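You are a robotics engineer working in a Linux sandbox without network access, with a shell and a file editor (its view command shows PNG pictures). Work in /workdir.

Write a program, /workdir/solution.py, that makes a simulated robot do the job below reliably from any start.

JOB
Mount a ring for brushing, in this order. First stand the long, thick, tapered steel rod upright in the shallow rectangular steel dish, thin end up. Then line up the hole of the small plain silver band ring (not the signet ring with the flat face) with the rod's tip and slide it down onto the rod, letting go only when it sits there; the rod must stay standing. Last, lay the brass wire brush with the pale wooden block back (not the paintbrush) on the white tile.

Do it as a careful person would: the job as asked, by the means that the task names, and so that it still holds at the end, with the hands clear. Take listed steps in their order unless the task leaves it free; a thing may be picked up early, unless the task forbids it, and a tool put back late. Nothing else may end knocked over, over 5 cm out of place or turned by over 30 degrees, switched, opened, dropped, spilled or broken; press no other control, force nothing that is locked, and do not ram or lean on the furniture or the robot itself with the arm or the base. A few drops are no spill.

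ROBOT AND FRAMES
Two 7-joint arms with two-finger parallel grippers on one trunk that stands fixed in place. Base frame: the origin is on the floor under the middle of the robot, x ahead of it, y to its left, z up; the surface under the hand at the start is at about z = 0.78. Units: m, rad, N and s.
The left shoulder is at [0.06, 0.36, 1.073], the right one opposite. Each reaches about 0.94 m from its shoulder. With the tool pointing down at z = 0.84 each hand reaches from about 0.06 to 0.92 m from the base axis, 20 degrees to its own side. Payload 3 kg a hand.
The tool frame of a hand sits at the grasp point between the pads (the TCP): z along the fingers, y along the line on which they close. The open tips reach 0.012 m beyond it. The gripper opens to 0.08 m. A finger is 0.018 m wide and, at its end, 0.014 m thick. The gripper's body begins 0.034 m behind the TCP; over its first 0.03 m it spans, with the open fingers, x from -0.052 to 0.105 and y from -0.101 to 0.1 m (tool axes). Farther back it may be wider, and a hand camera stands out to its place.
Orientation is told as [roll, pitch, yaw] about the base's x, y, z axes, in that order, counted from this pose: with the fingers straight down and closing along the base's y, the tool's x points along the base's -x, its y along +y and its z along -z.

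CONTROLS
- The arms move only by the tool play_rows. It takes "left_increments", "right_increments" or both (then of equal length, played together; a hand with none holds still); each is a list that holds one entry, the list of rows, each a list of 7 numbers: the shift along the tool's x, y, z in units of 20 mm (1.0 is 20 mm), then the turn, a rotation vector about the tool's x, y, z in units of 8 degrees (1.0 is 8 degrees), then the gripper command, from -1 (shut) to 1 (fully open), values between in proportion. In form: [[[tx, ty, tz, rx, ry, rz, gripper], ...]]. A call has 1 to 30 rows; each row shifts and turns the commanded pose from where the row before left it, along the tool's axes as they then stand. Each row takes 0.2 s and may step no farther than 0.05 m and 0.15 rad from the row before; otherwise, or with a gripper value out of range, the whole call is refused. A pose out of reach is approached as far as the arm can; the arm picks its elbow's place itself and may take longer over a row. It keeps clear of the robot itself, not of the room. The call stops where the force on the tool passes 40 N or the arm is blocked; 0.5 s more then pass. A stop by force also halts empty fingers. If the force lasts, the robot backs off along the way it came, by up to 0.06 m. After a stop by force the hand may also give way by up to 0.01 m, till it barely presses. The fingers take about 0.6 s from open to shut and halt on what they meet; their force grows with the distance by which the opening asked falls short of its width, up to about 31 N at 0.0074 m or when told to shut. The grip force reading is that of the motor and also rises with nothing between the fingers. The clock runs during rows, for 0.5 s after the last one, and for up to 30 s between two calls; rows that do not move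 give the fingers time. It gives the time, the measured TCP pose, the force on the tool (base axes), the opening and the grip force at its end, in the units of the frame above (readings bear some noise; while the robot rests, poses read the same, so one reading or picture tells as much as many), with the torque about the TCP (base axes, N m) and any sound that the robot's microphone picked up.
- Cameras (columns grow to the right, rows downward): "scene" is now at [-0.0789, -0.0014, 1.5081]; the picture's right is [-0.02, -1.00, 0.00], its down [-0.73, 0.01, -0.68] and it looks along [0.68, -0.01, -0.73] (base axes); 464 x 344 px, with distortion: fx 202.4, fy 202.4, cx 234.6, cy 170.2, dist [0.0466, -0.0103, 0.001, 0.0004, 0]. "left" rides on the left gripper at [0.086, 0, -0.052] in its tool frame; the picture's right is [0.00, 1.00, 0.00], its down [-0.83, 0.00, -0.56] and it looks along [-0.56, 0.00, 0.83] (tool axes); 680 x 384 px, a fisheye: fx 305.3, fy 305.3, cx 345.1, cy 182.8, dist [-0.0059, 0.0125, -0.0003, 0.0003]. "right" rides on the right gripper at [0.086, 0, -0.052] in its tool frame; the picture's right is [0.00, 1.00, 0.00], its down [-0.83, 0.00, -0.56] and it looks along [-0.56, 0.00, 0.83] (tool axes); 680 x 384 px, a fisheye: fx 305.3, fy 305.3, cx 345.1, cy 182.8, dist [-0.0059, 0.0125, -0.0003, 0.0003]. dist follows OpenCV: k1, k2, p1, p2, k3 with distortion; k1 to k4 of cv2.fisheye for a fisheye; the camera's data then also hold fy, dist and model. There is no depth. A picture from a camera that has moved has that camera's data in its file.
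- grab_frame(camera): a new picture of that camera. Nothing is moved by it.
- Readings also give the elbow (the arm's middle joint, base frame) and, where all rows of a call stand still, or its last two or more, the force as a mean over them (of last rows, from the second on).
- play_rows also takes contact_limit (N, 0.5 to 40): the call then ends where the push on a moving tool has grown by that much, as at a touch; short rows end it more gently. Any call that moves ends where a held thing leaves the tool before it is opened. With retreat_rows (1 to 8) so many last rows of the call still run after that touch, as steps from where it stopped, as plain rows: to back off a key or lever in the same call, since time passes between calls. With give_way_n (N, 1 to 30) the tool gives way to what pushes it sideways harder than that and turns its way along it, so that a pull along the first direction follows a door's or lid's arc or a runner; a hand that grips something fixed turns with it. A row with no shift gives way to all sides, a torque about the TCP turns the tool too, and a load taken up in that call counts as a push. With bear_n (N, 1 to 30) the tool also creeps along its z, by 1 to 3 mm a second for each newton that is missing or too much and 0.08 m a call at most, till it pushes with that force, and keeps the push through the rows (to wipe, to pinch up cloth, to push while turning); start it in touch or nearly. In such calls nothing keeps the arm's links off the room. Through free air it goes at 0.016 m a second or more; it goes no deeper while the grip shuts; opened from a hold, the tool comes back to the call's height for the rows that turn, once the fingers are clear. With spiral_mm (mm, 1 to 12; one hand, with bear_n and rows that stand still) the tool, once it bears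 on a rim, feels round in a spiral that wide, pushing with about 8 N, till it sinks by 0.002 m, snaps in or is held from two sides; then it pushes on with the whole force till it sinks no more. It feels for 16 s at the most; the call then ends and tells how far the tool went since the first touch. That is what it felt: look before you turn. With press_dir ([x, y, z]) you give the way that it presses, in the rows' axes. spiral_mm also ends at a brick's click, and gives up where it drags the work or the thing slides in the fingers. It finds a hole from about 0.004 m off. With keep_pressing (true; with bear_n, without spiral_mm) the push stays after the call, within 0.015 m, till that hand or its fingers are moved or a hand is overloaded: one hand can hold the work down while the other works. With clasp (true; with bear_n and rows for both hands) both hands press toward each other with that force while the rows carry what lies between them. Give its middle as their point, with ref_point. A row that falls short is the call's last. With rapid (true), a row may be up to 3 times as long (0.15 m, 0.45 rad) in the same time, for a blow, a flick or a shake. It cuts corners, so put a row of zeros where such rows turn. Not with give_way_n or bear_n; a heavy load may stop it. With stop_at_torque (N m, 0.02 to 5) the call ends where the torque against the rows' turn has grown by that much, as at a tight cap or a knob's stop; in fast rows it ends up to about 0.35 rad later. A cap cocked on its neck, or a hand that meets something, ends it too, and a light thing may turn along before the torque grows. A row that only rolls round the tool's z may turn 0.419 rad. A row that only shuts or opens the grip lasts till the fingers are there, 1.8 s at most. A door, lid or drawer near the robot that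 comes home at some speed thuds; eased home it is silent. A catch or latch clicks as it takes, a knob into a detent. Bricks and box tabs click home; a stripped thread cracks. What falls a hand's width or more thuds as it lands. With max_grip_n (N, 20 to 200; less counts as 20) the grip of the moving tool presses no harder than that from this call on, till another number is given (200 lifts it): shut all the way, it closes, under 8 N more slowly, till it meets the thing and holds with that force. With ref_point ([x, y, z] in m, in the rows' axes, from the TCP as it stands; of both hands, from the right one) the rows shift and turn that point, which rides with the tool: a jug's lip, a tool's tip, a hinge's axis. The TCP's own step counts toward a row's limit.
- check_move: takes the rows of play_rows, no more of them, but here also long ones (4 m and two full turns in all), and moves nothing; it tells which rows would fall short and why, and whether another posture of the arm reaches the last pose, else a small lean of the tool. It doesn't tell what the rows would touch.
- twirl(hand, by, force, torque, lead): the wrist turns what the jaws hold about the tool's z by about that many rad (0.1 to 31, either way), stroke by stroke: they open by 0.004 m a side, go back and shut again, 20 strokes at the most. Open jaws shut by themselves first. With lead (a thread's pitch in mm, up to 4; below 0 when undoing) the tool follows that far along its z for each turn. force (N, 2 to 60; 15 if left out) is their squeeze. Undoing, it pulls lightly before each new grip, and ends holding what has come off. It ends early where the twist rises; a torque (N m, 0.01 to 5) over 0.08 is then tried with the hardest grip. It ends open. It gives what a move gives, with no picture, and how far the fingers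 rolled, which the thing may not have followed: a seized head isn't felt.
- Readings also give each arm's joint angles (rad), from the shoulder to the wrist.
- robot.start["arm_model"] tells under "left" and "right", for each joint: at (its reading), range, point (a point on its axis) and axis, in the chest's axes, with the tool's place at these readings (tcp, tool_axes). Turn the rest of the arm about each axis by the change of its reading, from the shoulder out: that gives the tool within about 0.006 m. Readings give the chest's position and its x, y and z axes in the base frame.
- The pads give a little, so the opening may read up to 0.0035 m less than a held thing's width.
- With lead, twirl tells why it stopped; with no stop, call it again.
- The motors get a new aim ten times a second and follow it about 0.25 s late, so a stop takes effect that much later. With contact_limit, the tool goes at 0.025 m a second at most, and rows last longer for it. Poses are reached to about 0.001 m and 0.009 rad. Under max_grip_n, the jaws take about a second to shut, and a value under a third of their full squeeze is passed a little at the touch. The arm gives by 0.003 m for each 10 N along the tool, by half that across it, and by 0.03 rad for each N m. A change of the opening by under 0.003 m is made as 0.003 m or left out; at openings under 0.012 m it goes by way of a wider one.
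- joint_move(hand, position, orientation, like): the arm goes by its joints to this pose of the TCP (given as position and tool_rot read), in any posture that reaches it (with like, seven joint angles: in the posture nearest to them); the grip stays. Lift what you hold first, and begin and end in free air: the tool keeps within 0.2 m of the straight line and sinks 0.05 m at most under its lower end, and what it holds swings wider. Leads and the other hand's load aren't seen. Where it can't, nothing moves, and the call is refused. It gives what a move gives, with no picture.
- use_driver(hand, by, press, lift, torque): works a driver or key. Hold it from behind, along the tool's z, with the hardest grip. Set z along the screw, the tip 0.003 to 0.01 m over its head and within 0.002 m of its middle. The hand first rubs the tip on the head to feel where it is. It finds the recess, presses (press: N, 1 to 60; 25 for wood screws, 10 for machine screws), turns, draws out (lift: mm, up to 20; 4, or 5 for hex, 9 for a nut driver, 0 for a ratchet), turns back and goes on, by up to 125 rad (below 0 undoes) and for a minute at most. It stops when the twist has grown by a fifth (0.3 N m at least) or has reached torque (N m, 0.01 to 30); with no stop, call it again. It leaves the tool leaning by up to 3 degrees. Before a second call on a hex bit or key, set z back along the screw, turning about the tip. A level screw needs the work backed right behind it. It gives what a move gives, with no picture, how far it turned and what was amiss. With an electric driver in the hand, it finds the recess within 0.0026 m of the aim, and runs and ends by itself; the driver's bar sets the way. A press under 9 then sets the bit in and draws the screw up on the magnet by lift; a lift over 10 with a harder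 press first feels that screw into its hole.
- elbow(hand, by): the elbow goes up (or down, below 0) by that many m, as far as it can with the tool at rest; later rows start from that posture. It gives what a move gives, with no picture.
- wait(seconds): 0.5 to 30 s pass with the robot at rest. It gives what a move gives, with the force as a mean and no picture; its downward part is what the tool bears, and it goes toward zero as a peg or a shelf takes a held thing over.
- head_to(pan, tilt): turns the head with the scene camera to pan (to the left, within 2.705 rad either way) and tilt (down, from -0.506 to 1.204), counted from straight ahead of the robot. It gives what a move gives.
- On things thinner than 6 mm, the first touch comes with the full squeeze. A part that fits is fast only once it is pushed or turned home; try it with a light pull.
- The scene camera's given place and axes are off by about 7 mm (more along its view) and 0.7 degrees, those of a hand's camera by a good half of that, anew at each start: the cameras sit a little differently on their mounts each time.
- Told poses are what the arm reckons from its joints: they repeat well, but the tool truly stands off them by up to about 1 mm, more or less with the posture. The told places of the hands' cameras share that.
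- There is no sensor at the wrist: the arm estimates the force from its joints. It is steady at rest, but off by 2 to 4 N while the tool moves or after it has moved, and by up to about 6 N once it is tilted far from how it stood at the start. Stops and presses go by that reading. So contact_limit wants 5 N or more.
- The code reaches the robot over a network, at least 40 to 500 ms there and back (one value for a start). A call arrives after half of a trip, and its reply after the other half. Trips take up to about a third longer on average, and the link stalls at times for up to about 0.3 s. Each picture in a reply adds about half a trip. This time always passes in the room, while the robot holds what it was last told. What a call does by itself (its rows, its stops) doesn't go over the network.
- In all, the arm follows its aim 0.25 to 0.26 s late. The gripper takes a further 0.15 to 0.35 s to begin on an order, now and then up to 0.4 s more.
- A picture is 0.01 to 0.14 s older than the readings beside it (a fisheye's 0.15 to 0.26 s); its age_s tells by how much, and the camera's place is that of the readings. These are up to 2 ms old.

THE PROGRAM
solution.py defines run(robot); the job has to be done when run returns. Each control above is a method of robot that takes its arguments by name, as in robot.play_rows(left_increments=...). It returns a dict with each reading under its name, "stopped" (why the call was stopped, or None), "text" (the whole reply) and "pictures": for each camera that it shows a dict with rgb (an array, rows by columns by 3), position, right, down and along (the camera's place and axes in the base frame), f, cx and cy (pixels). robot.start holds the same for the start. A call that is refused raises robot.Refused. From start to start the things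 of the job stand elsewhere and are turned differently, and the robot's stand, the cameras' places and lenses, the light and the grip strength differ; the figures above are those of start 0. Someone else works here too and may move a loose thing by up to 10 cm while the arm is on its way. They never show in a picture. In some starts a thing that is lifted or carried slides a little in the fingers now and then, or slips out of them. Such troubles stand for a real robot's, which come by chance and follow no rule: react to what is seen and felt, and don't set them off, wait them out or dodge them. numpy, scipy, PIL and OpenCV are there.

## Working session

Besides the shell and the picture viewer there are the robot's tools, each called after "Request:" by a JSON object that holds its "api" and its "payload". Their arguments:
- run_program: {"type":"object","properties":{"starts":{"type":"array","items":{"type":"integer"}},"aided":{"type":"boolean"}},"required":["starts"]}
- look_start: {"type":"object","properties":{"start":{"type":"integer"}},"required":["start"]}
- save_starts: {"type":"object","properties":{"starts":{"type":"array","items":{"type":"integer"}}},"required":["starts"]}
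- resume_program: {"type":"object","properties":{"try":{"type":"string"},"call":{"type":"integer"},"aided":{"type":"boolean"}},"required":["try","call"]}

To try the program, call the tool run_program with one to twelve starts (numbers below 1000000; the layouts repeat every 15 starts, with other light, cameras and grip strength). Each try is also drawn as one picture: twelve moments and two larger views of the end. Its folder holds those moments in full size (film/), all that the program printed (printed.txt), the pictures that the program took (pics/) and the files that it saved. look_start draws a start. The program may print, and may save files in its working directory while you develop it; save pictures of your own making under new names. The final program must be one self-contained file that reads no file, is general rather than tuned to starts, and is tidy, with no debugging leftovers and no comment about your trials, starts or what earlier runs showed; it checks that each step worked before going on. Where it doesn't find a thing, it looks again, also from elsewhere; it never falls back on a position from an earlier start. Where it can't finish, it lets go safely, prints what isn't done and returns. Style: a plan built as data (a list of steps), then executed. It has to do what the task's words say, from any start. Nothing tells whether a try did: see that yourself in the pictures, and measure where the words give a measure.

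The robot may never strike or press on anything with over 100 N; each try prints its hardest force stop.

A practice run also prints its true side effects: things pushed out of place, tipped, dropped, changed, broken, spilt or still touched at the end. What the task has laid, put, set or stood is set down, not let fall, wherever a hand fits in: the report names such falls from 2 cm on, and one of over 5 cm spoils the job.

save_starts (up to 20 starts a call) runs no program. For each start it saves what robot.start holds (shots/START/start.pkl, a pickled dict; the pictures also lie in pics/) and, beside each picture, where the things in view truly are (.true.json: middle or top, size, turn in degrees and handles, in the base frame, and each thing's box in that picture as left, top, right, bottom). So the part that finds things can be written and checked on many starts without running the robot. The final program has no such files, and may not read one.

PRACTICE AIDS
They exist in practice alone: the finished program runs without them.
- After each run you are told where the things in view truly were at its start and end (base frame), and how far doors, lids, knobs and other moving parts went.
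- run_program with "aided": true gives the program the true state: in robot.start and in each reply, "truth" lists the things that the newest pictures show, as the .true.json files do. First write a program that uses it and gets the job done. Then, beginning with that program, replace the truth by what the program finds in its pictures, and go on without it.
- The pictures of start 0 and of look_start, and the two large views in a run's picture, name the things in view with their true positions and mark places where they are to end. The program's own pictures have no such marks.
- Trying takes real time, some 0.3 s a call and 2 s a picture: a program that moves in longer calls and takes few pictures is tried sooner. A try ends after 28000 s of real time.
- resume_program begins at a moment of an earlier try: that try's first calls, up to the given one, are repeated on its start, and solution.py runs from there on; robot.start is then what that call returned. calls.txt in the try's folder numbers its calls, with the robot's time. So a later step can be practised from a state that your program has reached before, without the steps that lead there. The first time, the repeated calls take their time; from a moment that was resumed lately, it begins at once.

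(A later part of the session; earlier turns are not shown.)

```bash
cd /workdir; cat src/a_head.py src/b_view.py src/c_height.py
```

```text
"""Mount a ring for brushing: stand the rod in the dish, slide the band ring onto it, lay the brush on the tile."""
from dataclasses import dataclass

import cv2
import numpy as np
from scipy import fft, ndimage
from scipy.optimize import least_squares, minimize
from scipy.spatial.transform import Rotation

TABLE = 0.78
WORK_AREA = (0.18, 0.90, -0.62, 0.60)
TALLEST = 0.17
SIDES = {"right": -1, "left": 1}
UP = np.array([0.0, 0.0, 1.0])
TOOL_DOWN = np.diag([-1.0, 1.0, -1.0])
CAMERA_IN_TOOL = np.array([0.086, 0.0, -0.052])

ROD_LENGTH, ROD_BALANCE = 0.220, 0.105
ROD_PROFILE = ([0.0, 0.0599, 0.0601, ROD_LENGTH], [0.009, 0.009, 0.0115, 0.0055])
DISH_SIZE, DISH_RIM, DISH_FLOOR = (0.110, 0.080), 0.018, 0.004
RING_RIM, RING_HEIGHT, RING_SEAT = 0.0073, 0.012, 0.025
BRUSH_SIZE = (0.080, 0.025, 0.036)
TILE_HEIGHT = 0.006


class Setback(Exception):
    """A step did not work out; it may be tried again."""


# ---------------------------------------------------------------- geometry

def unit(v):
    return v / np.linalg.norm(v, axis=-1, keepdims=True)


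def heading(angle):
    return np.stack([np.cos(angle), np.sin(angle), np.zeros_like(angle)], -1)


def bearing(v):
    return np.arctan2(v[1], v[0])


def turn(vector):
    return Rotation.from_rotvec(vector).as_matrix()


def frame(z, x):
    """Axes with the given z, and with x as near to the given one as can be."""
    z = unit(z)
    x = unit(x - z * (x @ z))
    return np.column_stack([x, np.cross(z, x), z])


def leaning(azimuth, tilt):
    """Tool axes for fingers that lean from straight down toward the azimuth, which is the camera's side."""
    return frame(np.sin(tilt) * heading(azimuth) - np.cos(tilt) * UP, np.cos(tilt) * heading(azimuth) + np.sin(tilt) * UP)


def search(score, start, spread, rounds=12, count=240):
    """The best of a population of guesses that is bred from its best members; score() rates many guesses at once."""
    random = np.random.default_rng(0)
    pool = start + np.array(spread) * random.uniform(-1, 1, (3 * count, len(start)))
    for _ in range(rounds):
        values = score(pool)
        best = pool[np.argsort(-values)[:count // 10]]
        a, b, c = best[random.integers(len(best), size=(3, count))]
        pool = np.vstack([best, a + (b - c) * random.uniform(0, 0.9, a.shape)])
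    return best[0], values.max()


def box_points(x, y, z, spacing):
    """Points over the surface of a box given by its three ranges."""
    ticks = [np.linspace(a, b, max(2, int(np.ceil(abs(b - a) / spacing)) + 1)) for a, b in (x, y, z)]
    grid = np.stack(np.meshgrid(*ticks, indexing="ij"), -1)
    shell = np.ones(grid.shape[:3], bool)
    shell[1:-1, 1:-1, 1:-1] = False
    return grid[shell]


def finger_boxes(opening):
    """The fingers and their carriers as boxes in the tool frame."""
    half = opening / 2
    return [((-0.009, 0.009), (side * (half + a), side * (half + b)), z) for side in (-1, 1)
            for a, b, z in ((0.0, 0.014, (-0.006, 0.012)), (0.003, 0.021, (-0.02, -0.006)), (0.0, 0.027, (-0.034, -0.02)))]




# ---------------------------------------------------------------- pictures

class Grid:
    """Square cells over a part of the table; the first index runs along x."""

    def __init__(self, area, cell):
        self.cell = cell
        self.x = np.arange(area[0], area[1], cell)
        self.y = np.arange(area[2], area[3], cell)
        self.shape = (len(self.x), len(self.y))

    def point(self, index, z):
        return np.stack(np.broadcast_arrays(self.x[0] + index[0] * self.cell, self.y[0] + index[1] * self.cell, z), -1)

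    def index(self, points):
        return (points[..., 0] - self.x[0]) / self.cell, (points[..., 1] - self.y[0]) / self.cell


def around(point, reach):
    return point[0] - reach, point[0] + reach, point[1] - reach, point[1] + reach


class View:
    """A picture from a hand camera. The mount holds that camera's shift and turn from its told place."""

    def __init__(self, picture, mount, tool, opening):
        self.picture, self.mount, self.tool = picture, mount, tool
        self.colour = np.log(np.asarray(picture["rgb"], np.float32) + 12)
        self.smooth = blur(self.colour.mean(2), 0.6)
        self.place()
        rows, columns = np.indices(self.smooth.shape)
        clear = (np.hypot(columns - picture["cx"], rows - picture["cy"]) < picture["f"] * 1.05).astype(np.uint8)
        for box in finger_boxes(opening) + [((-0.024, 0.024), (y - 0.02, y + 0.02), (-0.05, -0.034)) for y in np.arange(-0.08, 0.09, 0.02)]:
            hull = cv2.convexHull(self.project(tool[0] + box_points(*box, 0.01) @ tool[1].T).astype(np.int32))
            cv2.fillConvexPoly(clear, hull, 0)
        self.clear = cv2.erode(clear, np.ones((3, 3), np.uint8)).astype(np.float32)
        self.well_clear = cv2.erode(clear, np.ones((25, 25), np.uint8), borderValue=1).astype(np.float32)
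        self.table_tints = np.median(tints(self.colour[40:240:4, 140:540:4]), axis=(0, 1))

    def place(self):
        told = np.array([self.picture[k] for k in ("right", "down", "along")], float).T
        self.position = self.picture["position"] + told @ self.mount[:3]
        self.axes = Rotation.from_matrix(told).as_matrix() @ turn(self.mount[3:])

    def project(self, points):
        local = (points - self.position) @ self.axes
        off_axis = np.hypot(local[..., 0], local[..., 1]) + 1e-12
        angle = np.arctan2(off_axis, local[..., 2])
        scale = angle * np.polyval([*self.picture["dist"][3::-1], 1], np.minimum(angle, 1.4) ** 2) / off_axis
        return local[..., :2] * scale[..., None] * (self.picture["f"], self.picture["fy"]) + (self.picture["cx"], self.picture["cy"])

    def rays(self, pixels):
        flat = (pixels - (self.picture["cx"], self.picture["cy"])) / (self.picture["f"], self.picture["fy"])
        radius = angle = np.linalg.norm(flat, axis=-1, keepdims=True) + 1e-12
        for _ in range(5):
            angle = radius / np.polyval([*self.picture["dist"][3::-1], 1], angle ** 2)
        return np.concatenate([flat / radius * np.sin(angle), np.cos(angle)], -1) @ self.axes.T

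    def on_level(self, pixels, z):
        rays = self.rays(pixels)
        return self.position + rays * (z - self.position[2]) / rays[..., 2:]

    def sample(self, points, *layers):
        """The layers' values where a two-dimensional array of points shows."""
        pixels = self.project(points).astype(np.float32)
        return [cv2.remap(layer, pixels, None, cv2.INTER_LINEAR) for layer in layers]

    def top_view(self, grid, z, slant=1.0):
        """The picture drawn onto the level z, and a weight that falls off with the slant of the sight."""
        points = grid.point(np.indices(np.array(grid.shape) // 8 + 2) * 8, z)
        steepness = np.linalg.norm(points[..., :2] - self.position[:2], axis=-1) / (self.position[2] - z)
        pixels, weight = (cv2.warpAffine(np.float32(layer), np.eye(2, 3) * 8, grid.shape[::-1])
                          for layer in (self.project(points), np.exp(-(steepness / slant) ** 2)))
        seen = cv2.erode(cv2.remap(self.well_clear, pixels, None, cv2.INTER_NEAREST), np.ones((5, 5), np.uint8))
        return cv2.remap(self.colour, pixels, None, cv2.INTER_LINEAR), seen * weight


def blur(image, sigma):
    return cv2.GaussianBlur(image, (0, 0), sigma)


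def calibrate(views):
    """Finds the cameras' mounts from patches of the table top that show in several views."""
    grid, half = Grid(WORK_AREA, 0.0015), 14
    mounts = list({id(v.mount): v.mount for v in views}.values())

    def set_mounts(values):
        for mount, value in zip(mounts, values.reshape(-1, 6)):
            mount[:] = value
        for view in views:
            view.place()

    for reach, stride, tolerance in ((12, 36, 0.0015), (3, 18, 0.0003)):
        maps = []
        for view in views:
            colour, weight = view.top_view(grid, TABLE)
            grey = colour.mean(2)
            maps.append((np.tanh((blur(grey, 0.8) - blur(grey, 4)) / 0.05), ndimage.minimum_filter(weight, 2 * (half + reach), mode="constant")))
        matches = []
        for i in range(half + reach, grid.shape[0] - half - reach, stride):
            for j in range(half + reach, grid.shape[1] - half - reach, stride):
                seen = sorted((k for k, m in enumerate(maps) if m[1][i, j] > 0.2), key=lambda k: -maps[k][1][i, j])[:6]
                for a, b in [(a, b) for a in seen[:2] for b in seen if seen.index(b) > seen.index(a)]:
                    patch = maps[a][0][i - half:i + half + 1, j - half:j + half + 1]
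                    r = half + reach
                    fit = cv2.matchTemplate(maps[b][0][i - r:i + r + 1, j - r:j + r + 1], patch, cv2.TM_CCOEFF_NORMED)
                    u, v = np.unravel_index(fit.argmax(), fit.shape)
                    if fit[u, v] < 0.55 or not (0 < u < 2 * reach and 0 < v < 2 * reach):
                        continue
                    c = fit[u - 1:u + 2, v - 1:v + 2].astype(float)
                    cross = (c[0, 2] + c[2, 0] - c[0, 0] - c[2, 2]) / 4
                    sharpness = np.array([[2 * c[1, 1] - c[0, 1] - c[2, 1], cross], [cross, 2 * c[1, 1] - c[1, 0] - c[1, 2]]])
                    if np.linalg.eigvalsh(sharpness)[0] < 0.01:
                        continue
                    shift = np.linalg.solve(sharpness, [(c[2, 1] - c[0, 1]) / 2, (c[1, 2] - c[1, 0]) / 2]) + (u - reach, v - reach)
                    matches.append(((a, b), (views[a].project(grid.point((i, j), TABLE)), views[b].project(grid.point(shift + (i, j), TABLE))),
                                    np.linalg.cholesky(sharpness / 0.2)))
        if len(matches) < 30:
            return False
        which, pixels, weights = (np.array(column) for column in zip(*matches))

        def misfit(values):
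            set_mounts(values)
            spots = np.zeros(which.shape + (3,))
            for k, view in enumerate(views):
                spots[which == k] = view.on_level(pixels[which == k], TABLE)
            gaps = np.einsum("ni,nij->nj", (spots[:, 0] - spots[:, 1])[:, :2], weights)
            size = np.linalg.norm(gaps, axis=1, keepdims=True) / tolerance + 1e-9
            prior = values.reshape(-1, 6) / ([0.005] * 3 + [0.01] * 3)
            return np.append(gaps / tolerance / np.sqrt(1 + size ** 2), prior)

        set_mounts(least_squares(misfit, np.concatenate(mounts), x_scale=0.003).x)
    return True


# ---------------------------------------------------------------- heights

def tints(colour):
    """Brightness, red against green and green against blue."""
    return cv2.transform(colour, np.array([[1 / 3, 1 / 3, 1 / 3], [1, -1, 0], [0, 1, -1]]))


def raised(layer, view, grid, height):
    """A layer drawn on the table, redrawn on a surface that much above the table."""
    gain = (view.position[2] - TABLE) / (view.position[2] - TABLE - height)
    i, j = grid.index(view.position)
    if np.ndim(height) == 0:
        move = np.array([[gain, 0, j * (1 - gain)], [0, gain, i * (1 - gain)]])
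        return cv2.warpAffine(layer, move, grid.shape[::-1], flags=cv2.INTER_LINEAR | cv2.WARP_INVERSE_MAP)
    rows, columns = np.indices(grid.shape)
    return cv2.remap(layer, np.float32(j + gain * (columns - j)), np.float32(i + gain * (rows - i)), cv2.INTER_LINEAR)


def smoothest_choice(cost, step=0.06, jump=0.9):
    """The best level for each cell, where neighbours prefer to agree (semi-global matching)."""
    total = np.zeros_like(cost)
    for axis in (1, 2):
        for way in (1, -1):
            running = 0
            for line, out in zip(np.moveaxis(cost, axis, 0)[::way], np.moveaxis(total, axis, 0)[::way]):
                running = line + running
                out += running
                running = running - running.min(0)
                running = np.minimum(np.minimum(running, jump), ndimage.minimum_filter1d(running, 3, axis=0) + step)
    return total.argmin(0)


def measure_heights(views, grid):
    """How high things stand on each cell. Low things lie at the level where the views' fine patterns agree;
    tall things stand where no view sees through to that surface."""
    patterns = []
    for view in views:
        colour, weight = view.top_view(grid, TABLE)
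        detail = tints(blur(colour, 0.6) - blur(colour, 2.0)) * np.float32([1, 1.5, 1])
        detail /= np.sqrt(blur((detail ** 2).sum(2), 1.2) + 0.015 ** 2)[..., None]
        patterns.append(np.dstack([detail * weight[..., None], weight]))
    levels = np.concatenate([np.arange(-0.06, -0.002, 0.005), np.arange(0, 0.05, 0.002)])
    cost = []
    for level in levels:
        moved = [raised(pattern, view, grid, level) for view, pattern in zip(views, patterns)]
        pairs = sum(moved) ** 2 - sum(m * m for m in moved)
        cost.append(0.04 * (level != 0) - blur(pairs[..., :3].sum(2) / (pairs[..., 3] + 0.3), 1.2))
    surface = levels[smoothest_choice(np.array(cost))]

    moved = [raised(pattern, view, grid, surface) for view, pattern in zip(views, patterns)]
    total, sights = sum(moved), []
    for own in moved:
        a, b = own[..., :3], (total - own)[..., :3]
        likeness = blur((a * b).sum(2), 3) / np.sqrt(blur((a * a).sum(2), 3) * blur((b * b).sum(2), 3) + 1e-9)
        seen = (own[..., 3] > 0.1) & (total[..., 3] - own[..., 3] > 0.5)
        sights.append(np.float32(np.dstack([seen & (likeness > 0.33), seen])))
    levels = np.arange(0.055, 0.17, 0.005)
    solid = []
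    for level in levels:
        through, seen = np.moveaxis(sum(raised(sight, view, grid, level) for view, sight in zip(views, sights)), 2, 0)
        solid.append(ndimage.binary_opening((through < 0.22 * seen) & (seen > 1.9), np.ones((3, 3))))
    heights = np.float32(ndimage.minimum_filter(np.maximum(surface, 0), 5))
    lumps, _ = ndimage.label(solid)
    for label in np.flatnonzero(np.bincount(lumps.ravel())[1:] * grid.cell ** 2 * 0.005 > 2e-5) + 1:
        level, rows, columns = np.nonzero(lumps == label)
        cv2.fillConvexPoly(heights, cv2.convexHull(np.int32(np.column_stack([columns, rows]))), levels[level.max()])
    return heights
```

```bash
cd /workdir; cat src/d_find.py src/e_fit.py
```

```text
# ---------------------------------------------------------------- finding things on the table

def cues(views, grid, z):
    """Maps of what the views show at the level z: thin bright lines, bright patches, edge directions, strong colour."""
    mm = 0.001 / grid.cell
    total = np.zeros((6,) + grid.shape, np.float32)
    for view in views:
        colour, weight = view.top_view(grid, z, 0.8)
        if weight.max() < 0.02:
            continue
        grey, red, yellow = cv2.split(blur(tints(colour), 0.5 * mm))
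        along_x, along_y = np.gradient(blur(grey, 0.5 * mm), 1 / mm)
        energy = along_x ** 2 + along_y ** 2 + 0.04 ** 2
        hue = cv2.magnitude(*(blur(tint, 2 * mm) - float(bare) for tint, bare in zip((red, yellow), view.table_tints[1:])))
        for sum_, layer in zip(total, (np.tanh((grey - blur(grey, 2 * mm)) / 0.06), np.tanh((grey - blur(grey, 6 * mm)) / 0.12),
                                       (along_x ** 2 - along_y ** 2) / energy, 2 * along_x * along_y / energy, np.clip(hue / 0.15 - 0.5, 0, 1), 1)):
            sum_ += layer * weight
    line, patch, edge_real, edge_imaginary, colour = total[:5] / (total[5] + 0.01)
    return [line, patch, edge_real + 1j * edge_imaginary, colour]


LINE, PATCH, EDGE, COLOUR, RAISED = range(5)


def outline(length, width, corner, grow=0.0):
    """Points, as complex numbers, evenly along a rounded rectangle, and their outward normals."""
    normals = np.exp(1j * np.linspace(0, 2 * np.pi, 65)[:-1] + 0.05j)
    points = np.sign(normals.real) * (length / 2 - corner) + 1j * np.sign(normals.imag) * (width / 2 - corner) + (corner + grow) * normals
    points, normals = np.append(points, points[0]), np.append(normals, normals[0])
    way = np.append(0, np.cumsum(np.abs(np.diff(points))))
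    stops = np.arange(0, way[-1], 0.001)
    return np.interp(stops, way, points), np.interp(stops, way, normals)


@dataclass
class Shape:
    """How a thing looks from above: the height of its outline, and groups of (cue, points, weights)."""
    name: str
    height: float
    marks: list
    symmetry: float
    least_score: float

    @property
    def reach(self):
        return max(np.abs(points).max() for _, points, _ in self.marks)

    def turned(self, yaw):
        for cue, points, weights in self.marks:
            yield cue, points * np.exp(1j * yaw), weights * np.exp(-2j * yaw * (cue == EDGE)) * np.full(len(points), 1 / len(points))


def rim_marks(length, width, corner):
    return [(LINE, outline(length, width, corner, grow)[0], weight) for grow, weight in ((0, 0.7), (-0.003, -0.35), (0.003, -0.35))]


def patch_marks(points, normals):
    return [(EDGE, points, 0.5 * np.conj(normals) ** 2), (PATCH, points - 0.003 * normals, 0.3), (PATCH, points + 0.003 * normals, -0.3)]


def rod_marks():
    """The rod lies along x, with its thin end ahead and its point of balance at the origin."""
    along = np.arange(0.001, ROD_LENGTH, 0.002)
    radius, axis = np.interp(along, *ROD_PROFILE), along - ROD_BALANCE + 0j

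    def sides(grow):
        return np.append(axis + 1j * (radius + grow), axis - 1j * (radius + grow))

    beyond = np.append(axis[:8] - 0.022, axis[-8:] + 0.022)
    return [(EDGE, sides(-0.002), -0.6), (EDGE, sides(0.006), 0.5), (COLOUR, axis, -1.0), (RAISED, axis, 0.7), (RAISED, sides(0.012), -0.5),
            (RAISED, sides(0.025), -0.5), (RAISED, sides(0.04), -0.5), (RAISED, beyond, -0.15)]


ROD = Shape("rod", 0.0098, rod_marks(), np.pi, 0.45)
DISH = Shape("dish", DISH_RIM, rim_marks(DISH_SIZE[0] - 0.002, DISH_SIZE[1] - 0.002, 0.013), np.pi, 0.55)
RING = Shape("ring", RING_HEIGHT, rim_marks(0.0146, 0.0146, 0.0073), 0.01, 0.72)
BRUSH = Shape("brush", BRUSH_SIZE[2], patch_marks(*outline(0.078, 0.022, 0.003)), np.pi, 0.7)


@dataclass
class Found:
    place: np.ndarray
    yaw: float
    score: float


def candidates(shape, views, area, terrain=None, count=3):
    """The likeliest places and turns for a shape with its middle in the area, roughly."""
    z, pad = TABLE + shape.height, shape.reach + 0.012
    grid = Grid(np.add(area, (-pad, pad, -pad, pad)), 0.001)
    shrink = 1 if shape.reach < 0.02 else 2
    maps = cues(views, grid, z)
    if terrain:
        maps.append(np.interp(terrain.height(grid.point(np.indices(grid.shape), z)), [0.005, 0.009, 0.026, 0.032], [0, 1, 1, 0]))
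    maps = [ndimage.gaussian_filter(m, 0.6 * shrink)[::shrink, ::shrink] for m in maps]
    cell = grid.cell * shrink
    half = int(pad / cell)
    size = [cv2.getOptimalDFTSize(n) for n in maps[0].shape]
    spectra = {cue: np.conj(fft.fft2(np.conj(maps[cue]), size)) for cue, _, _ in shape.marks}
    best, best_yaw = -9, 0
    for yaw in np.arange(0, shape.symmetry, 0.005 / shape.reach):
        kernels = {cue: np.zeros(size, np.complex64) for cue in spectra}
        for cue, points, weights in shape.turned(yaw):
            np.add.at(kernels[cue], (np.rint(points.real / cell).astype(int), np.rint(points.imag / cell).astype(int)), weights)
        score = fft.fft2(sum(spectra[cue] * fft.fft2(kernels[cue]) for cue in spectra)).real / np.prod(size)
        score = score[half:maps[0].shape[0] - half, half:maps[0].shape[1] - half]
        best, best_yaw = np.maximum(best, score), np.where(score > best, yaw, best_yaw)
    peaks = sorted(map(tuple, np.argwhere(best == ndimage.maximum_filter(best, int(max(0.015, shape.reach) / cell)))), key=lambda p: -best[p])
    return [Found(grid.point((np.array(peak) + half) * shrink, z), best_yaw[peak], best[peak]) for peak in peaks[:count]]


def refine(shape, views, guess):
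    grid = Grid(around(guess.place, shape.reach + 0.015), 0.0005)
    maps = cues(views, grid, guess.place[2])

    def score(x):
        total = 0
        for cue, points, weights in shape.turned(x[:, 2:]):
            index = grid.index(np.stack([points.real + x[:, :1], points.imag + x[:, 1:2]], -1))
            total = total + (ndimage.map_coordinates(maps[cue], index, order=1) * weights).real.sum(1)
        return total

    best, value = search(score, np.append(guess.place[:2], guess.yaw), [0.003, 0.003, 0.005 / shape.reach], 8, 80)
    return Found(np.append(best[:2], guess.place[2]), best[2], value)


def locate(shape, views, area, leniency=1.0):
    """The shape's place and turn in the area, or None if it does not show there."""
    found = max((refine(shape, views, guess) for guess in candidates(shape, views, area)), key=lambda f: f.score)
    return found if found.score > shape.least_score * leniency else None


def find_tile(views, dish):
    """The tile is the large white patch that is not the dish. Returns where it is, and its shape for later looks."""
    grid = Grid(WORK_AREA, 0.001)
    total, weights = 0, 0
    for view in views:
        colour, weight = view.top_view(grid, TABLE + TILE_HEIGHT, 0.8)
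        light, red, yellow = cv2.split(tints(colour) - view.table_tints)
        total, weights = total + weight * ((light > 0.3) & (np.abs(red) < 0.12) & (yellow < 0.08)), weights + weight
    white = np.uint8(total > 0.5 * weights + 0.05)
    if dish:
        cv2.circle(white, np.int32(grid.index(dish.place))[::-1].tolist(), 65, 0, -1)
    patches, _ = cv2.findContours(cv2.morphologyEx(white, cv2.MORPH_OPEN, np.ones((7, 7))), cv2.RETR_EXTERNAL, cv2.CHAIN_APPROX_NONE)
    hulls = [cv2.convexHull(p) for p in patches if 3000 < cv2.contourArea(p) < 15000 and cv2.contourArea(p) > 0.6 * cv2.contourArea(cv2.convexHull(p))]
    if not hulls:
        return None, None
    hull = max(hulls, key=cv2.contourArea)
    moments = cv2.moments(hull)
    place = grid.point((moments["m01"] / moments["m00"], moments["m10"] / moments["m00"]), TABLE + TILE_HEIGHT)
    corners = grid.point(cv2.boxPoints(cv2.minAreaRect(hull))[:, ::-1].T, 0)
    yaw = bearing(max(corners[1] - corners[0], corners[2] - corners[1], key=np.linalg.norm))
    corners = (grid.point(cv2.approxPolyDP(hull, 2, True)[:, 0, ::-1].T, 0) - place)[:, :2] @ [1, 1j] * np.exp(-1j * yaw)
    points, normals = [], []
    for a, b in zip(corners, np.roll(corners, 1)):
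        normal = 1j * (b - a) / abs(b - a)
        points += list(np.linspace(a, b, int(abs(b - a) / 0.002) + 1))
        normals += [normal * np.sign((a / normal).real)] * (len(points) - len(normals))
    return Found(place, yaw, 1.0), Shape("tile", TILE_HEIGHT, patch_marks(np.array(points), np.array(normals)), 2 * np.pi, 0.6)


# ---------------------------------------------------------------- measuring the rod and the ring in space

def dot(a, b):
    return (a * b).sum(-1, keepdims=True)


def brightness_across(view, points, outward, offsets):
    """The picture's brightness some pixels outward from each point of an outline, and which points are in sight."""
    pixels = view.project(points)
    normal = unit(view.project(points + 2e-4 * outward) - pixels)
    values = [cv2.remap(view.smooth, np.float32(pixels + offset * normal), None, cv2.INTER_LINEAR) for offset in offsets]
    return np.array(values), cv2.remap(view.clear, np.float32(pixels), None, cv2.INTER_LINEAR)


def outline_strength(view, points, outward, run, scale):
    """For each run of points along an outline: how surely a body ends there, and how much of the run is in sight."""
    values, seen = brightness_across(view, points, outward, scale * np.array([-1.0, 1.0, 3.0, 5.0]))
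    runs = (len(points), -1, run)
    steps = ((values[1::2] - values[::2]) * seen).reshape(2, *runs).mean(-1)
    sure = steps ** 2 / (steps ** 2 + 0.12 ** 2)
    return sure[0] - 0.5 * sure[1], seen.reshape(runs).mean(-1)


def rod_outline(view, base, axis, span):
    """The two sides and the two ends of the rod as a view sees them, for many guesses of its base and axis."""
    base, axis = base[:, None], axis[:, None]
    along = np.linspace(*span, 56)[:, None]
    radius = np.interp(along, *ROD_PROFILE)
    sight = base - view.position
    away = sight - axis * dot(sight, axis)
    sine = np.minimum(radius / np.linalg.norm(away, axis=-1, keepdims=True), 0.9)
    away = unit(away)
    side = np.cross(axis, away)
    outward = [way * side * np.sqrt(1 - sine ** 2) - away * sine for way in (1, -1)]
    points = [base + along * axis + radius * out for out in outward]
    arc = np.linspace(-0.9, 0.9, 8)[:, None]
    for end, way in ((0.0, -1), (ROD_LENGTH, 1)):
        radial = side * np.sin(arc) - away * np.cos(arc) * np.sign(way * (dot(sight, axis) + end))
        points.append(base + end * axis + np.interp(end, *ROD_PROFILE) * radial)
        outward.append(radial + way * axis * np.cos(arc))
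    return np.concatenate(points, 1), np.concatenate(outward, 1)


def rod_score(views, base, axis, span=(0.0, ROD_LENGTH), scale=1.0):
    """How well the rod's outline fits the views, for many guesses of its base and axis."""
    shares = np.append(np.ones(28), np.repeat([2.0 * (span[0] == 0), 2.0 * (span[1] == ROD_LENGTH)], 2))
    total, weights = 0.0, 0.0
    for view in views:
        strength, seen = outline_strength(view, *rod_outline(view, base, axis, span), 4, scale)
        total, weights = total + (strength * seen) @ shares, weights + seen.mean(0) @ shares
    return total / (weights + 2.0)


def lying_rod(place, yaw):
    """The base and axis of a rod that lies on its cone."""
    axis = unit(heading(yaw) - 0.0375 * UP)
    return place - ROD_BALANCE * axis, axis


def fit_lying_rod(views, guess):
    """Fits the rod's outline near a guess, trying its thin end either way."""
    views = sorted(views, key=lambda view: np.linalg.norm(view.position - guess.place))[:8]
    fits = []
    for yaw in (guess.yaw, guess.yaw + np.pi):
        def pose(x):
            return guess.place + x[..., :1] * heading(yaw) + x[..., 1:2] * heading(yaw + np.pi / 2), yaw + x[..., 2]

        best, score = search(lambda x: rod_score(views, *lying_rod(*pose(x))), np.zeros(3), [0.02, 0.004, 0.05])
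        fits.append(Found(*pose(best), score))
    return max(fits, key=lambda fit: fit.score)


def find_lying_rod(views, terrain):
    fits = [(guess.score, fit_lying_rod(views, guess)) for guess in candidates(ROD, views, WORK_AREA, terrain, 2) if guess.score > 0.35]
    found = max(fits, key=lambda pair: pair[0] + pair[1].score)[1] if fits else None
    return found if found and found.score > ROD.least_score else None


@dataclass
class Held:
    """A point of the thing in the fingers, and its axis, in the tool frame."""
    point: np.ndarray
    axis: np.ndarray

    def moved(self, shift, spin):
        return Held(self.point + shift, turn(spin) @ self.axis)

    def seen_from(self, view):
        return view.tool[0] + self.point @ view.tool[1].T, self.axis @ view.tool[1].T

    def upright_at(self, place, azimuth):
        """The pose that brings the point to the place, with the axis upright and the fingers toward the azimuth."""
        axes = frame(UP, heading(azimuth)) @ frame(self.axis, UP).T
        return place - axes @ self.point, axes


def fit_held_rod(views, held):
    """Where the rod lies in the fingers now, from its outline close to the camera."""
    across = np.cross(held.axis, (0, 1, 0))

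    def guess(x):
        return held.moved(x[..., :1] * across + x[..., 1:2] * (0, 1, 0), x[..., 2:3] * (0, 1, 0) + x[..., 3:] * across)

    def score(x):
        total = -0.01 * ((x[:, [0, 1, 3]] / [0.002, 0.001, 0.02]) ** 2).sum(1)
        for view in views:
            point, axis = guess(x).seen_from(view)
            total += rod_score([view], point - ROD_BALANCE * axis, axis, (ROD_BALANCE, ROD_BALANCE + 0.085), 1.5) / len(views)
        return total

    best, value = search(score, np.zeros(4), [0.003, 0.001, 0.2, 0.02], 16)
    return guess(best), value


def fit_standing_rod(views, tip, spread, span=(0.0, ROD_LENGTH)):
    """Where the tip of the upright rod is, and how well its outline fits."""
    return search(lambda x: rod_score(views, x - ROD_LENGTH * UP, np.tile(UP, (len(x), 1)), span), tip, [spread, spread, 0.002], 14)


def rim_score(view, centre, axis):
    """How well a thin bright circle shows where the ring's upper rim would be, for many guesses of its middle and axis."""
    first = unit(np.cross(axis, view.axes[:, 0]))
    angles = np.linspace(0, 2 * np.pi, 48, endpoint=False)[:, None]
    radial = first[:, None] * np.cos(angles) + np.cross(axis, first)[:, None] * np.sin(angles)
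    top = (centre + axis * RING_HEIGHT / 2)[:, None]
    inside, rim, outside = (view.sample(top + radial * radius, view.smooth)[0] for radius in RING_RIM + np.array([-0.001, 0, 0.001]))
    return (np.tanh((rim - inside) / 0.3) + np.tanh((rim - outside) / 0.3)).mean(1) / 2


def fit_held_ring(views, held):
    def score(x):
        guess = held.moved(x, np.zeros_like(x))
        return sum(rim_score(view, *guess.seen_from(view)) for view in views) / len(views) - 0.02 * (x @ held.axis / 0.001) ** 2

    best, value = search(score, np.zeros(3), [0.004, 0.002, 0.004])
    return held.moved(best, np.zeros(3)), value
```

```bash
cd /workdir; cat src/f_arm.py src/g_hand.py
```

```text
# ---------------------------------------------------------------- reach and clearance

class Terrain:
    """The heights of what stands on the table. Beyond its sides, where nothing is seen, they count as tall."""
    grid = Grid(WORK_AREA, 0.002)

    def __init__(self, heights):
        self.heights, self.widened = heights, {}

    def height(self, points, margin=0.0):
        """The greatest height within the margin of each point."""
        if margin not in self.widened:
            disc = cv2.getStructuringElement(cv2.MORPH_ELLIPSE, (2 * round(margin / self.grid.cell) + 1,) * 2)
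            self.widened[margin] = np.pad(np.pad(cv2.dilate(self.heights, disc), ((1, 1), (0, 0))), ((0, 0), (1, 1)), constant_values=TALLEST)
        index = [np.clip(np.rint(i).astype(int) + 1, 0, n + 1) for i, n in zip(self.grid.index(points), self.grid.shape)]
        return self.widened[margin][tuple(index)]

    def room(self, points, margin):
        """How far the lowest of each set of points is above the things around it."""
        return (points[..., 2] - TABLE - self.height(points, margin)).min(-1)

    def painted(self, start, end, radius, height):
        """A copy in which a round-ended stroke has this height."""
        heights = self.heights.copy()
        ends = [np.int32(np.rint(self.grid.index(point)))[::-1].tolist() for point in (start, end)]
        cv2.line(heights, *ends, height, round(2 * radius / self.grid.cell))
        return Terrain(heights)


def finger_points(opening):
    return np.vstack([box_points(*box, 0.005) for box in finger_boxes(opening)])


BODY_POINTS = np.vstack([box_points(*box, 0.012) for box in (
    ((-0.024, 0.024), (-0.101, 0.101), (-0.09, -0.034)), ((-0.052, -0.024), (-0.02, 0.02), (-0.085, -0.047)),
    ((0.024, 0.1), (-0.02, 0.02), (-0.075, -0.05)), ((0.1, 0.115), (-0.02, 0.02), (-0.085, -0.066)), ((-0.04, 0.04), (-0.04, 0.04), (-0.16, -0.09)))])


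def placed(points, position, axes):
    """Tool-frame points in the base frame, for one pose or many."""
    return position[..., None, :] + points @ np.swapaxes(axes, -1, -2)


class Arm:
    """The kinematics of one arm, for many postures at once."""
    SEEDS = np.array([[0.3 - swivel, 0.3, swivel, 2.0, q5, 0.9, q7] for swivel in (0.0, -0.7, 0.7) for q5 in (-1.3, 0.0, 1.3) for q7 in (-2.8, -0.8, 1.2)
                      if swivel == 0 or q5 == 0])

    def __init__(self, start, side):
        model, chest, origin = start["arm_model"][side], np.array(start["chest axes"]).T, np.array(start["chest position"])
        self.rest = np.array(model["at"])
        self.low, self.high = np.array(model["range"]).T
        self.pivots = np.array(model["point"]) @ chest.T + origin
        self.axes = unit(np.array(model["axis"]) @ chest.T)
        self.tcp = chest @ model["tcp"] + origin
        self.tool = Rotation.from_matrix(chest @ np.array(model["tool_axes"]).T).as_matrix()
        self.columns = np.array([np.array(start["arm_model"][s]["point"][0]) @ chest.T + origin for s in SIDES] + [origin - (0.1, 0, 0)])

    def forward(self, joints):
        """The tool's position and axes, and each joint's pivot and axis."""
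        rotation, shift = np.tile(np.eye(3), (len(joints), 1, 1)), np.zeros((len(joints), 3))
        pivots, axes = np.zeros((2, len(joints), 7, 3))
        for i, (pivot, axis) in enumerate(zip(self.pivots, self.axes)):
            pivots[:, i], axes[:, i] = rotation @ pivot + shift, rotation @ axis
            rotation = rotation @ turn((joints[:, i:i + 1] - self.rest[i]) * axis)
            shift = pivots[:, i] - rotation @ pivot
        return rotation @ self.tcp + shift, rotation @ self.tool, pivots, axes

    def solve(self, position, axes, seeds, rounds=40):
        """Postures near the seeds that reach the poses (the positions alone, without axes), and which of them do."""
        joints, low, high = np.array(seeds, float), self.low + 0.08, self.high - 0.08
        for _ in range(rounds):
            at, tool, pivots, spins = self.forward(joints)
            error, slopes = position - at, np.cross(spins, at[:, None] - pivots)
            if axes is not None:
                error = np.hstack([error, 0.3 * Rotation.from_matrix(axes @ np.swapaxes(tool, 1, 2)).as_rotvec()])
                slopes = np.concatenate([slopes, 0.3 * spins], 2)
            for _ in range(2):
                square = np.swapaxes(slopes, 1, 2) @ slopes + 4e-4 * np.eye(error.shape[1])
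                change = (slopes @ np.linalg.solve(square, error[..., None]))[..., 0]
                slopes = slopes * ~((joints <= low) & (change < 0) | (joints >= high) & (change > 0))[..., None]
            joints = np.clip(joints + change / np.maximum(1, np.abs(change).max(1, keepdims=True) / 0.35), low, high)
        return joints, np.linalg.norm(error, axis=1) < 0.001

    def room(self, joints, terrain):
        """How far the forearm and wrist keep above the things on the table, and from the robot's own columns."""
        _, tool, pivots, _ = self.forward(joints)
        spine = [pivots[:, 3] + share * (pivots[:, 4] - pivots[:, 3]) for share in np.linspace(0, 1, 7)]
        spine = np.stack(spine + [pivots[:, 6] + offset * tool[..., 2] for offset in (0.0, -0.05, -0.1, -0.15)], 1)
        apart = np.linalg.norm((spine[:, 6:, None] - self.columns)[..., :2], axis=-1).min((1, 2))
        return np.minimum(terrain.room(spine, 0.08) - 0.06, apart - 0.16)

    def ease(self, joints):
        """How comfortable postures are: away from limits, from the stretched arm and the aligned wrist, with the elbow up."""
        slack = np.minimum(joints - self.low, self.high - joints).min(1)
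        elbow = self.forward(joints)[2][:, 3, 2] - self.pivots[0, 2]
        return 2 * (np.minimum(slack, 0.45) + np.minimum(joints[:, 3] - 0.45, 0.6) / 2 + np.minimum(np.abs(joints[:, 5]), 0.4) + np.minimum(elbow, 0.25)) - 2.8


def crowding(terrain, position, axes, opening):
    """How deep the hand at these poses comes into the things around, with nearness counted in part."""
    fingers, body = placed(finger_points(opening), position, axes), placed(BODY_POINTS, position, axes)
    depths = [np.maximum(0, np.maximum(-terrain.room(fingers, margin), lift - terrain.room(body, 2 * margin)))
              for margin, lift in ((0.0, 0.001), (0.002, 0.003), (0.004, 0.005), (0.008, 0.008))]
    return np.tensordot([0.5, 0.25, 0.15, 0.1], depths, 1), depths[0]


@dataclass
class Route:
    """Poses that a hand passes on straight lines, from a posture that it travels to."""
    poses: list
    merit: float = 0.0
    detail: object = None
    hand: object = None
    posture: np.ndarray = None


def best_route(hand, routes, terrain, opening):
    """The route, with its posture, that is clearest and easiest for the hand; None if it can follow none."""
    positions, axes = (np.array([[pose[k] for pose in route.poses] for route in routes]) for k in (0, 1))
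    nearness, depth = (values.max(1) for values in crowding(terrain, positions, axes, opening))
    seeds = np.vstack([hand.arm.SEEDS, hand.joints])
    which = np.repeat(np.flatnonzero(depth < 0.007), len(seeds))
    if not len(which):
        return None
    joints = np.tile(seeds, (len(which) // len(seeds), 1))
    merit = np.array([route.merit for route in routes])[which] - 600 * nearness[which]
    ease = np.full(len(which), np.inf)
    for k in range(positions.shape[1]):
        moved, reached = hand.arm.solve(positions[which, k], axes[which, k], joints, 15 if k else 40)
        if k == 0:
            first = joints = moved
        room = hand.arm.room(moved, terrain)
        keep = reached & (room > 0) & (np.abs(moved - joints).max(1) < 0.8)
        ease = np.minimum(ease, hand.arm.ease(moved) + 20 * np.minimum(room - 0.04, 0))
        which, first, joints, merit, ease = (values[keep] for values in (which, first, moved, merit, ease))
        if not len(which):
            return None
    merit = merit + ease - 0.03 * np.abs(first - hand.joints).sum(1)
    best = merit.argmax()
    return Route(routes[which[best]].poses, merit[best], routes[which[best]].detail, hand, first[best])


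# ---------------------------------------------------------------- moving a hand

class Hand:
    """One arm with its gripper and camera. Rows count from the pose last asked for, which is kept as the aim."""

    def __init__(self, robot, side):
        self.robot, self.side, self.arm = robot, side, Arm(robot.start, side)
        self.mount, self.opening, self.load = np.zeros(6), 0.08, None
        self.note(robot.start)
        self.aim = self.pose

    def note(self, reply):
        self.pose = np.array(reply[f"{self.side}_position"]), Rotation.from_euler("xyz", reply[f"{self.side}_tool_rot"]).as_matrix() @ TOOL_DOWN
        self.joints, self.width = np.array(reply[f"{self.side}_joint angles"]), reply[f"{self.side}_gripper_width"]

    def settle_up(self, reply, may_touch=False):
        """Takes in the reply to a move; tells whether a touch ended it, and raises if anything else went wrong."""
        self.note(reply)
        astray = np.linalg.norm(self.pose[0] - self.aim[0]) > 0.005 or Rotation.from_matrix(self.pose[1].T @ self.aim[1]).magnitude() > 0.05
        if reply["stopped"] or astray:
            self.aim = self.pose
        if self.load is not None and self.width < 0.006:
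            self.load = None
            raise Setback("the thing slipped out of the fingers")
        if reply["stopped"] and may_touch:
            return True
        if reply["stopped"] or astray:
            raise Setback(reply["stopped"] or "the hand fell short of its aim")
        return False

    def play(self, rows, **options):
        rows = [[*map(float, row), self.opening / 0.04 - 1] for row in rows]
        return self.robot.play_rows(**{f"{self.side}_increments": [rows]}, **options)

    def move(self, position, axes=None, step=0.025, touch=None):
        """Goes on a straight line; with touch (N), it stops at a contact and tells so."""
        start, start_axes = self.aim
        spin = np.zeros(3) if axes is None else Rotation.from_matrix(start_axes.T @ axes).as_rotvec()
        count = int(max(1, np.ceil(np.linalg.norm(position - start) / step), np.ceil(np.linalg.norm(spin) / 0.08)))
        rows = [np.append((position - start) @ start_axes @ turn(spin * i / count) / 0.02, spin / np.radians(8)) / count for i in range(count)]
        for first in range(0, count, 30):
            share = min(1, (first + 30) / count)
            self.aim = start + share * (position - start), start_axes @ turn(spin * share)
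            if self.settle_up(self.play(rows[first:first + 30], **({"contact_limit": touch} if touch else {})), bool(touch)):
                return True
        return False

    def shift(self, offset, **options):
        return self.move(self.aim[0] + offset, **options)

    def grip(self, opening):
        self.opening = opening
        if opening > 0:
            self.load = None
        self.settle_up(self.play([np.zeros(6)] * 2))

    def look(self):
        self.settle_up(self.robot.wait(seconds=0.5))
        return View(self.robot.grab_frame(camera=self.side)["pictures"][self.side], self.mount, self.pose, self.width)

    def path_to(self, posture, terrain):
        """The lowest clear way to a posture: the level to rise to, and the postures to pass at that level."""
        ends = np.array([self.joints, posture])
        positions, axes = self.arm.forward(ends)[:2]
        points = np.vstack([BODY_POINTS, finger_points(self.opening)[::3]] + ([] if self.load is None else [self.load]))
        for level in positions[:, 2].max() + np.arange(0, 0.36, 0.03):
            raised_ends = np.column_stack([positions[:, :2], [level, level]])
            (start, end), reached = self.arm.solve(raised_ends, axes, ends)
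            shares = np.linspace(0, 1, int(np.abs(end - start).max() / 0.7) + 2)[:, None]
            stops, passed = self.arm.solve(raised_ends[0] + shares * (raised_ends[1] - raised_ends[0]), None, start + shares * (end - start))
            fine = np.vstack([np.linspace(a, b, 12) for a, b in zip(stops, stops[1:])])
            at, tool = self.arm.forward(fine)[:2]
            if reached.all() and passed.all() and terrain.room(placed(points, at, tool), 0.03).min() > 0.025 and self.arm.room(fine, terrain).min() > 0:
                return level, stops[1:]
        raise Setback("there is no clear way for the arm")

    def travel(self, route, terrain):
        """Goes up, across by the joints, and down to the route's first pose."""
        level, stops = self.path_to(route.posture, terrain)
        if level > self.pose[0][2] + 0.005:
            self.move(np.append(self.aim[0][:2], level))
        for joints, position, axes in zip(stops, *self.arm.forward(stops)[:2]):
            self.aim = position, axes
            self.settle_up(self.robot.joint_move(hand=self.side, position=position.tolist(), like=joints.tolist(),
                                                 orientation=Rotation.from_matrix(axes @ TOOL_DOWN).as_euler("xyz").tolist()))
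        self.move(*route.poses[0])
```

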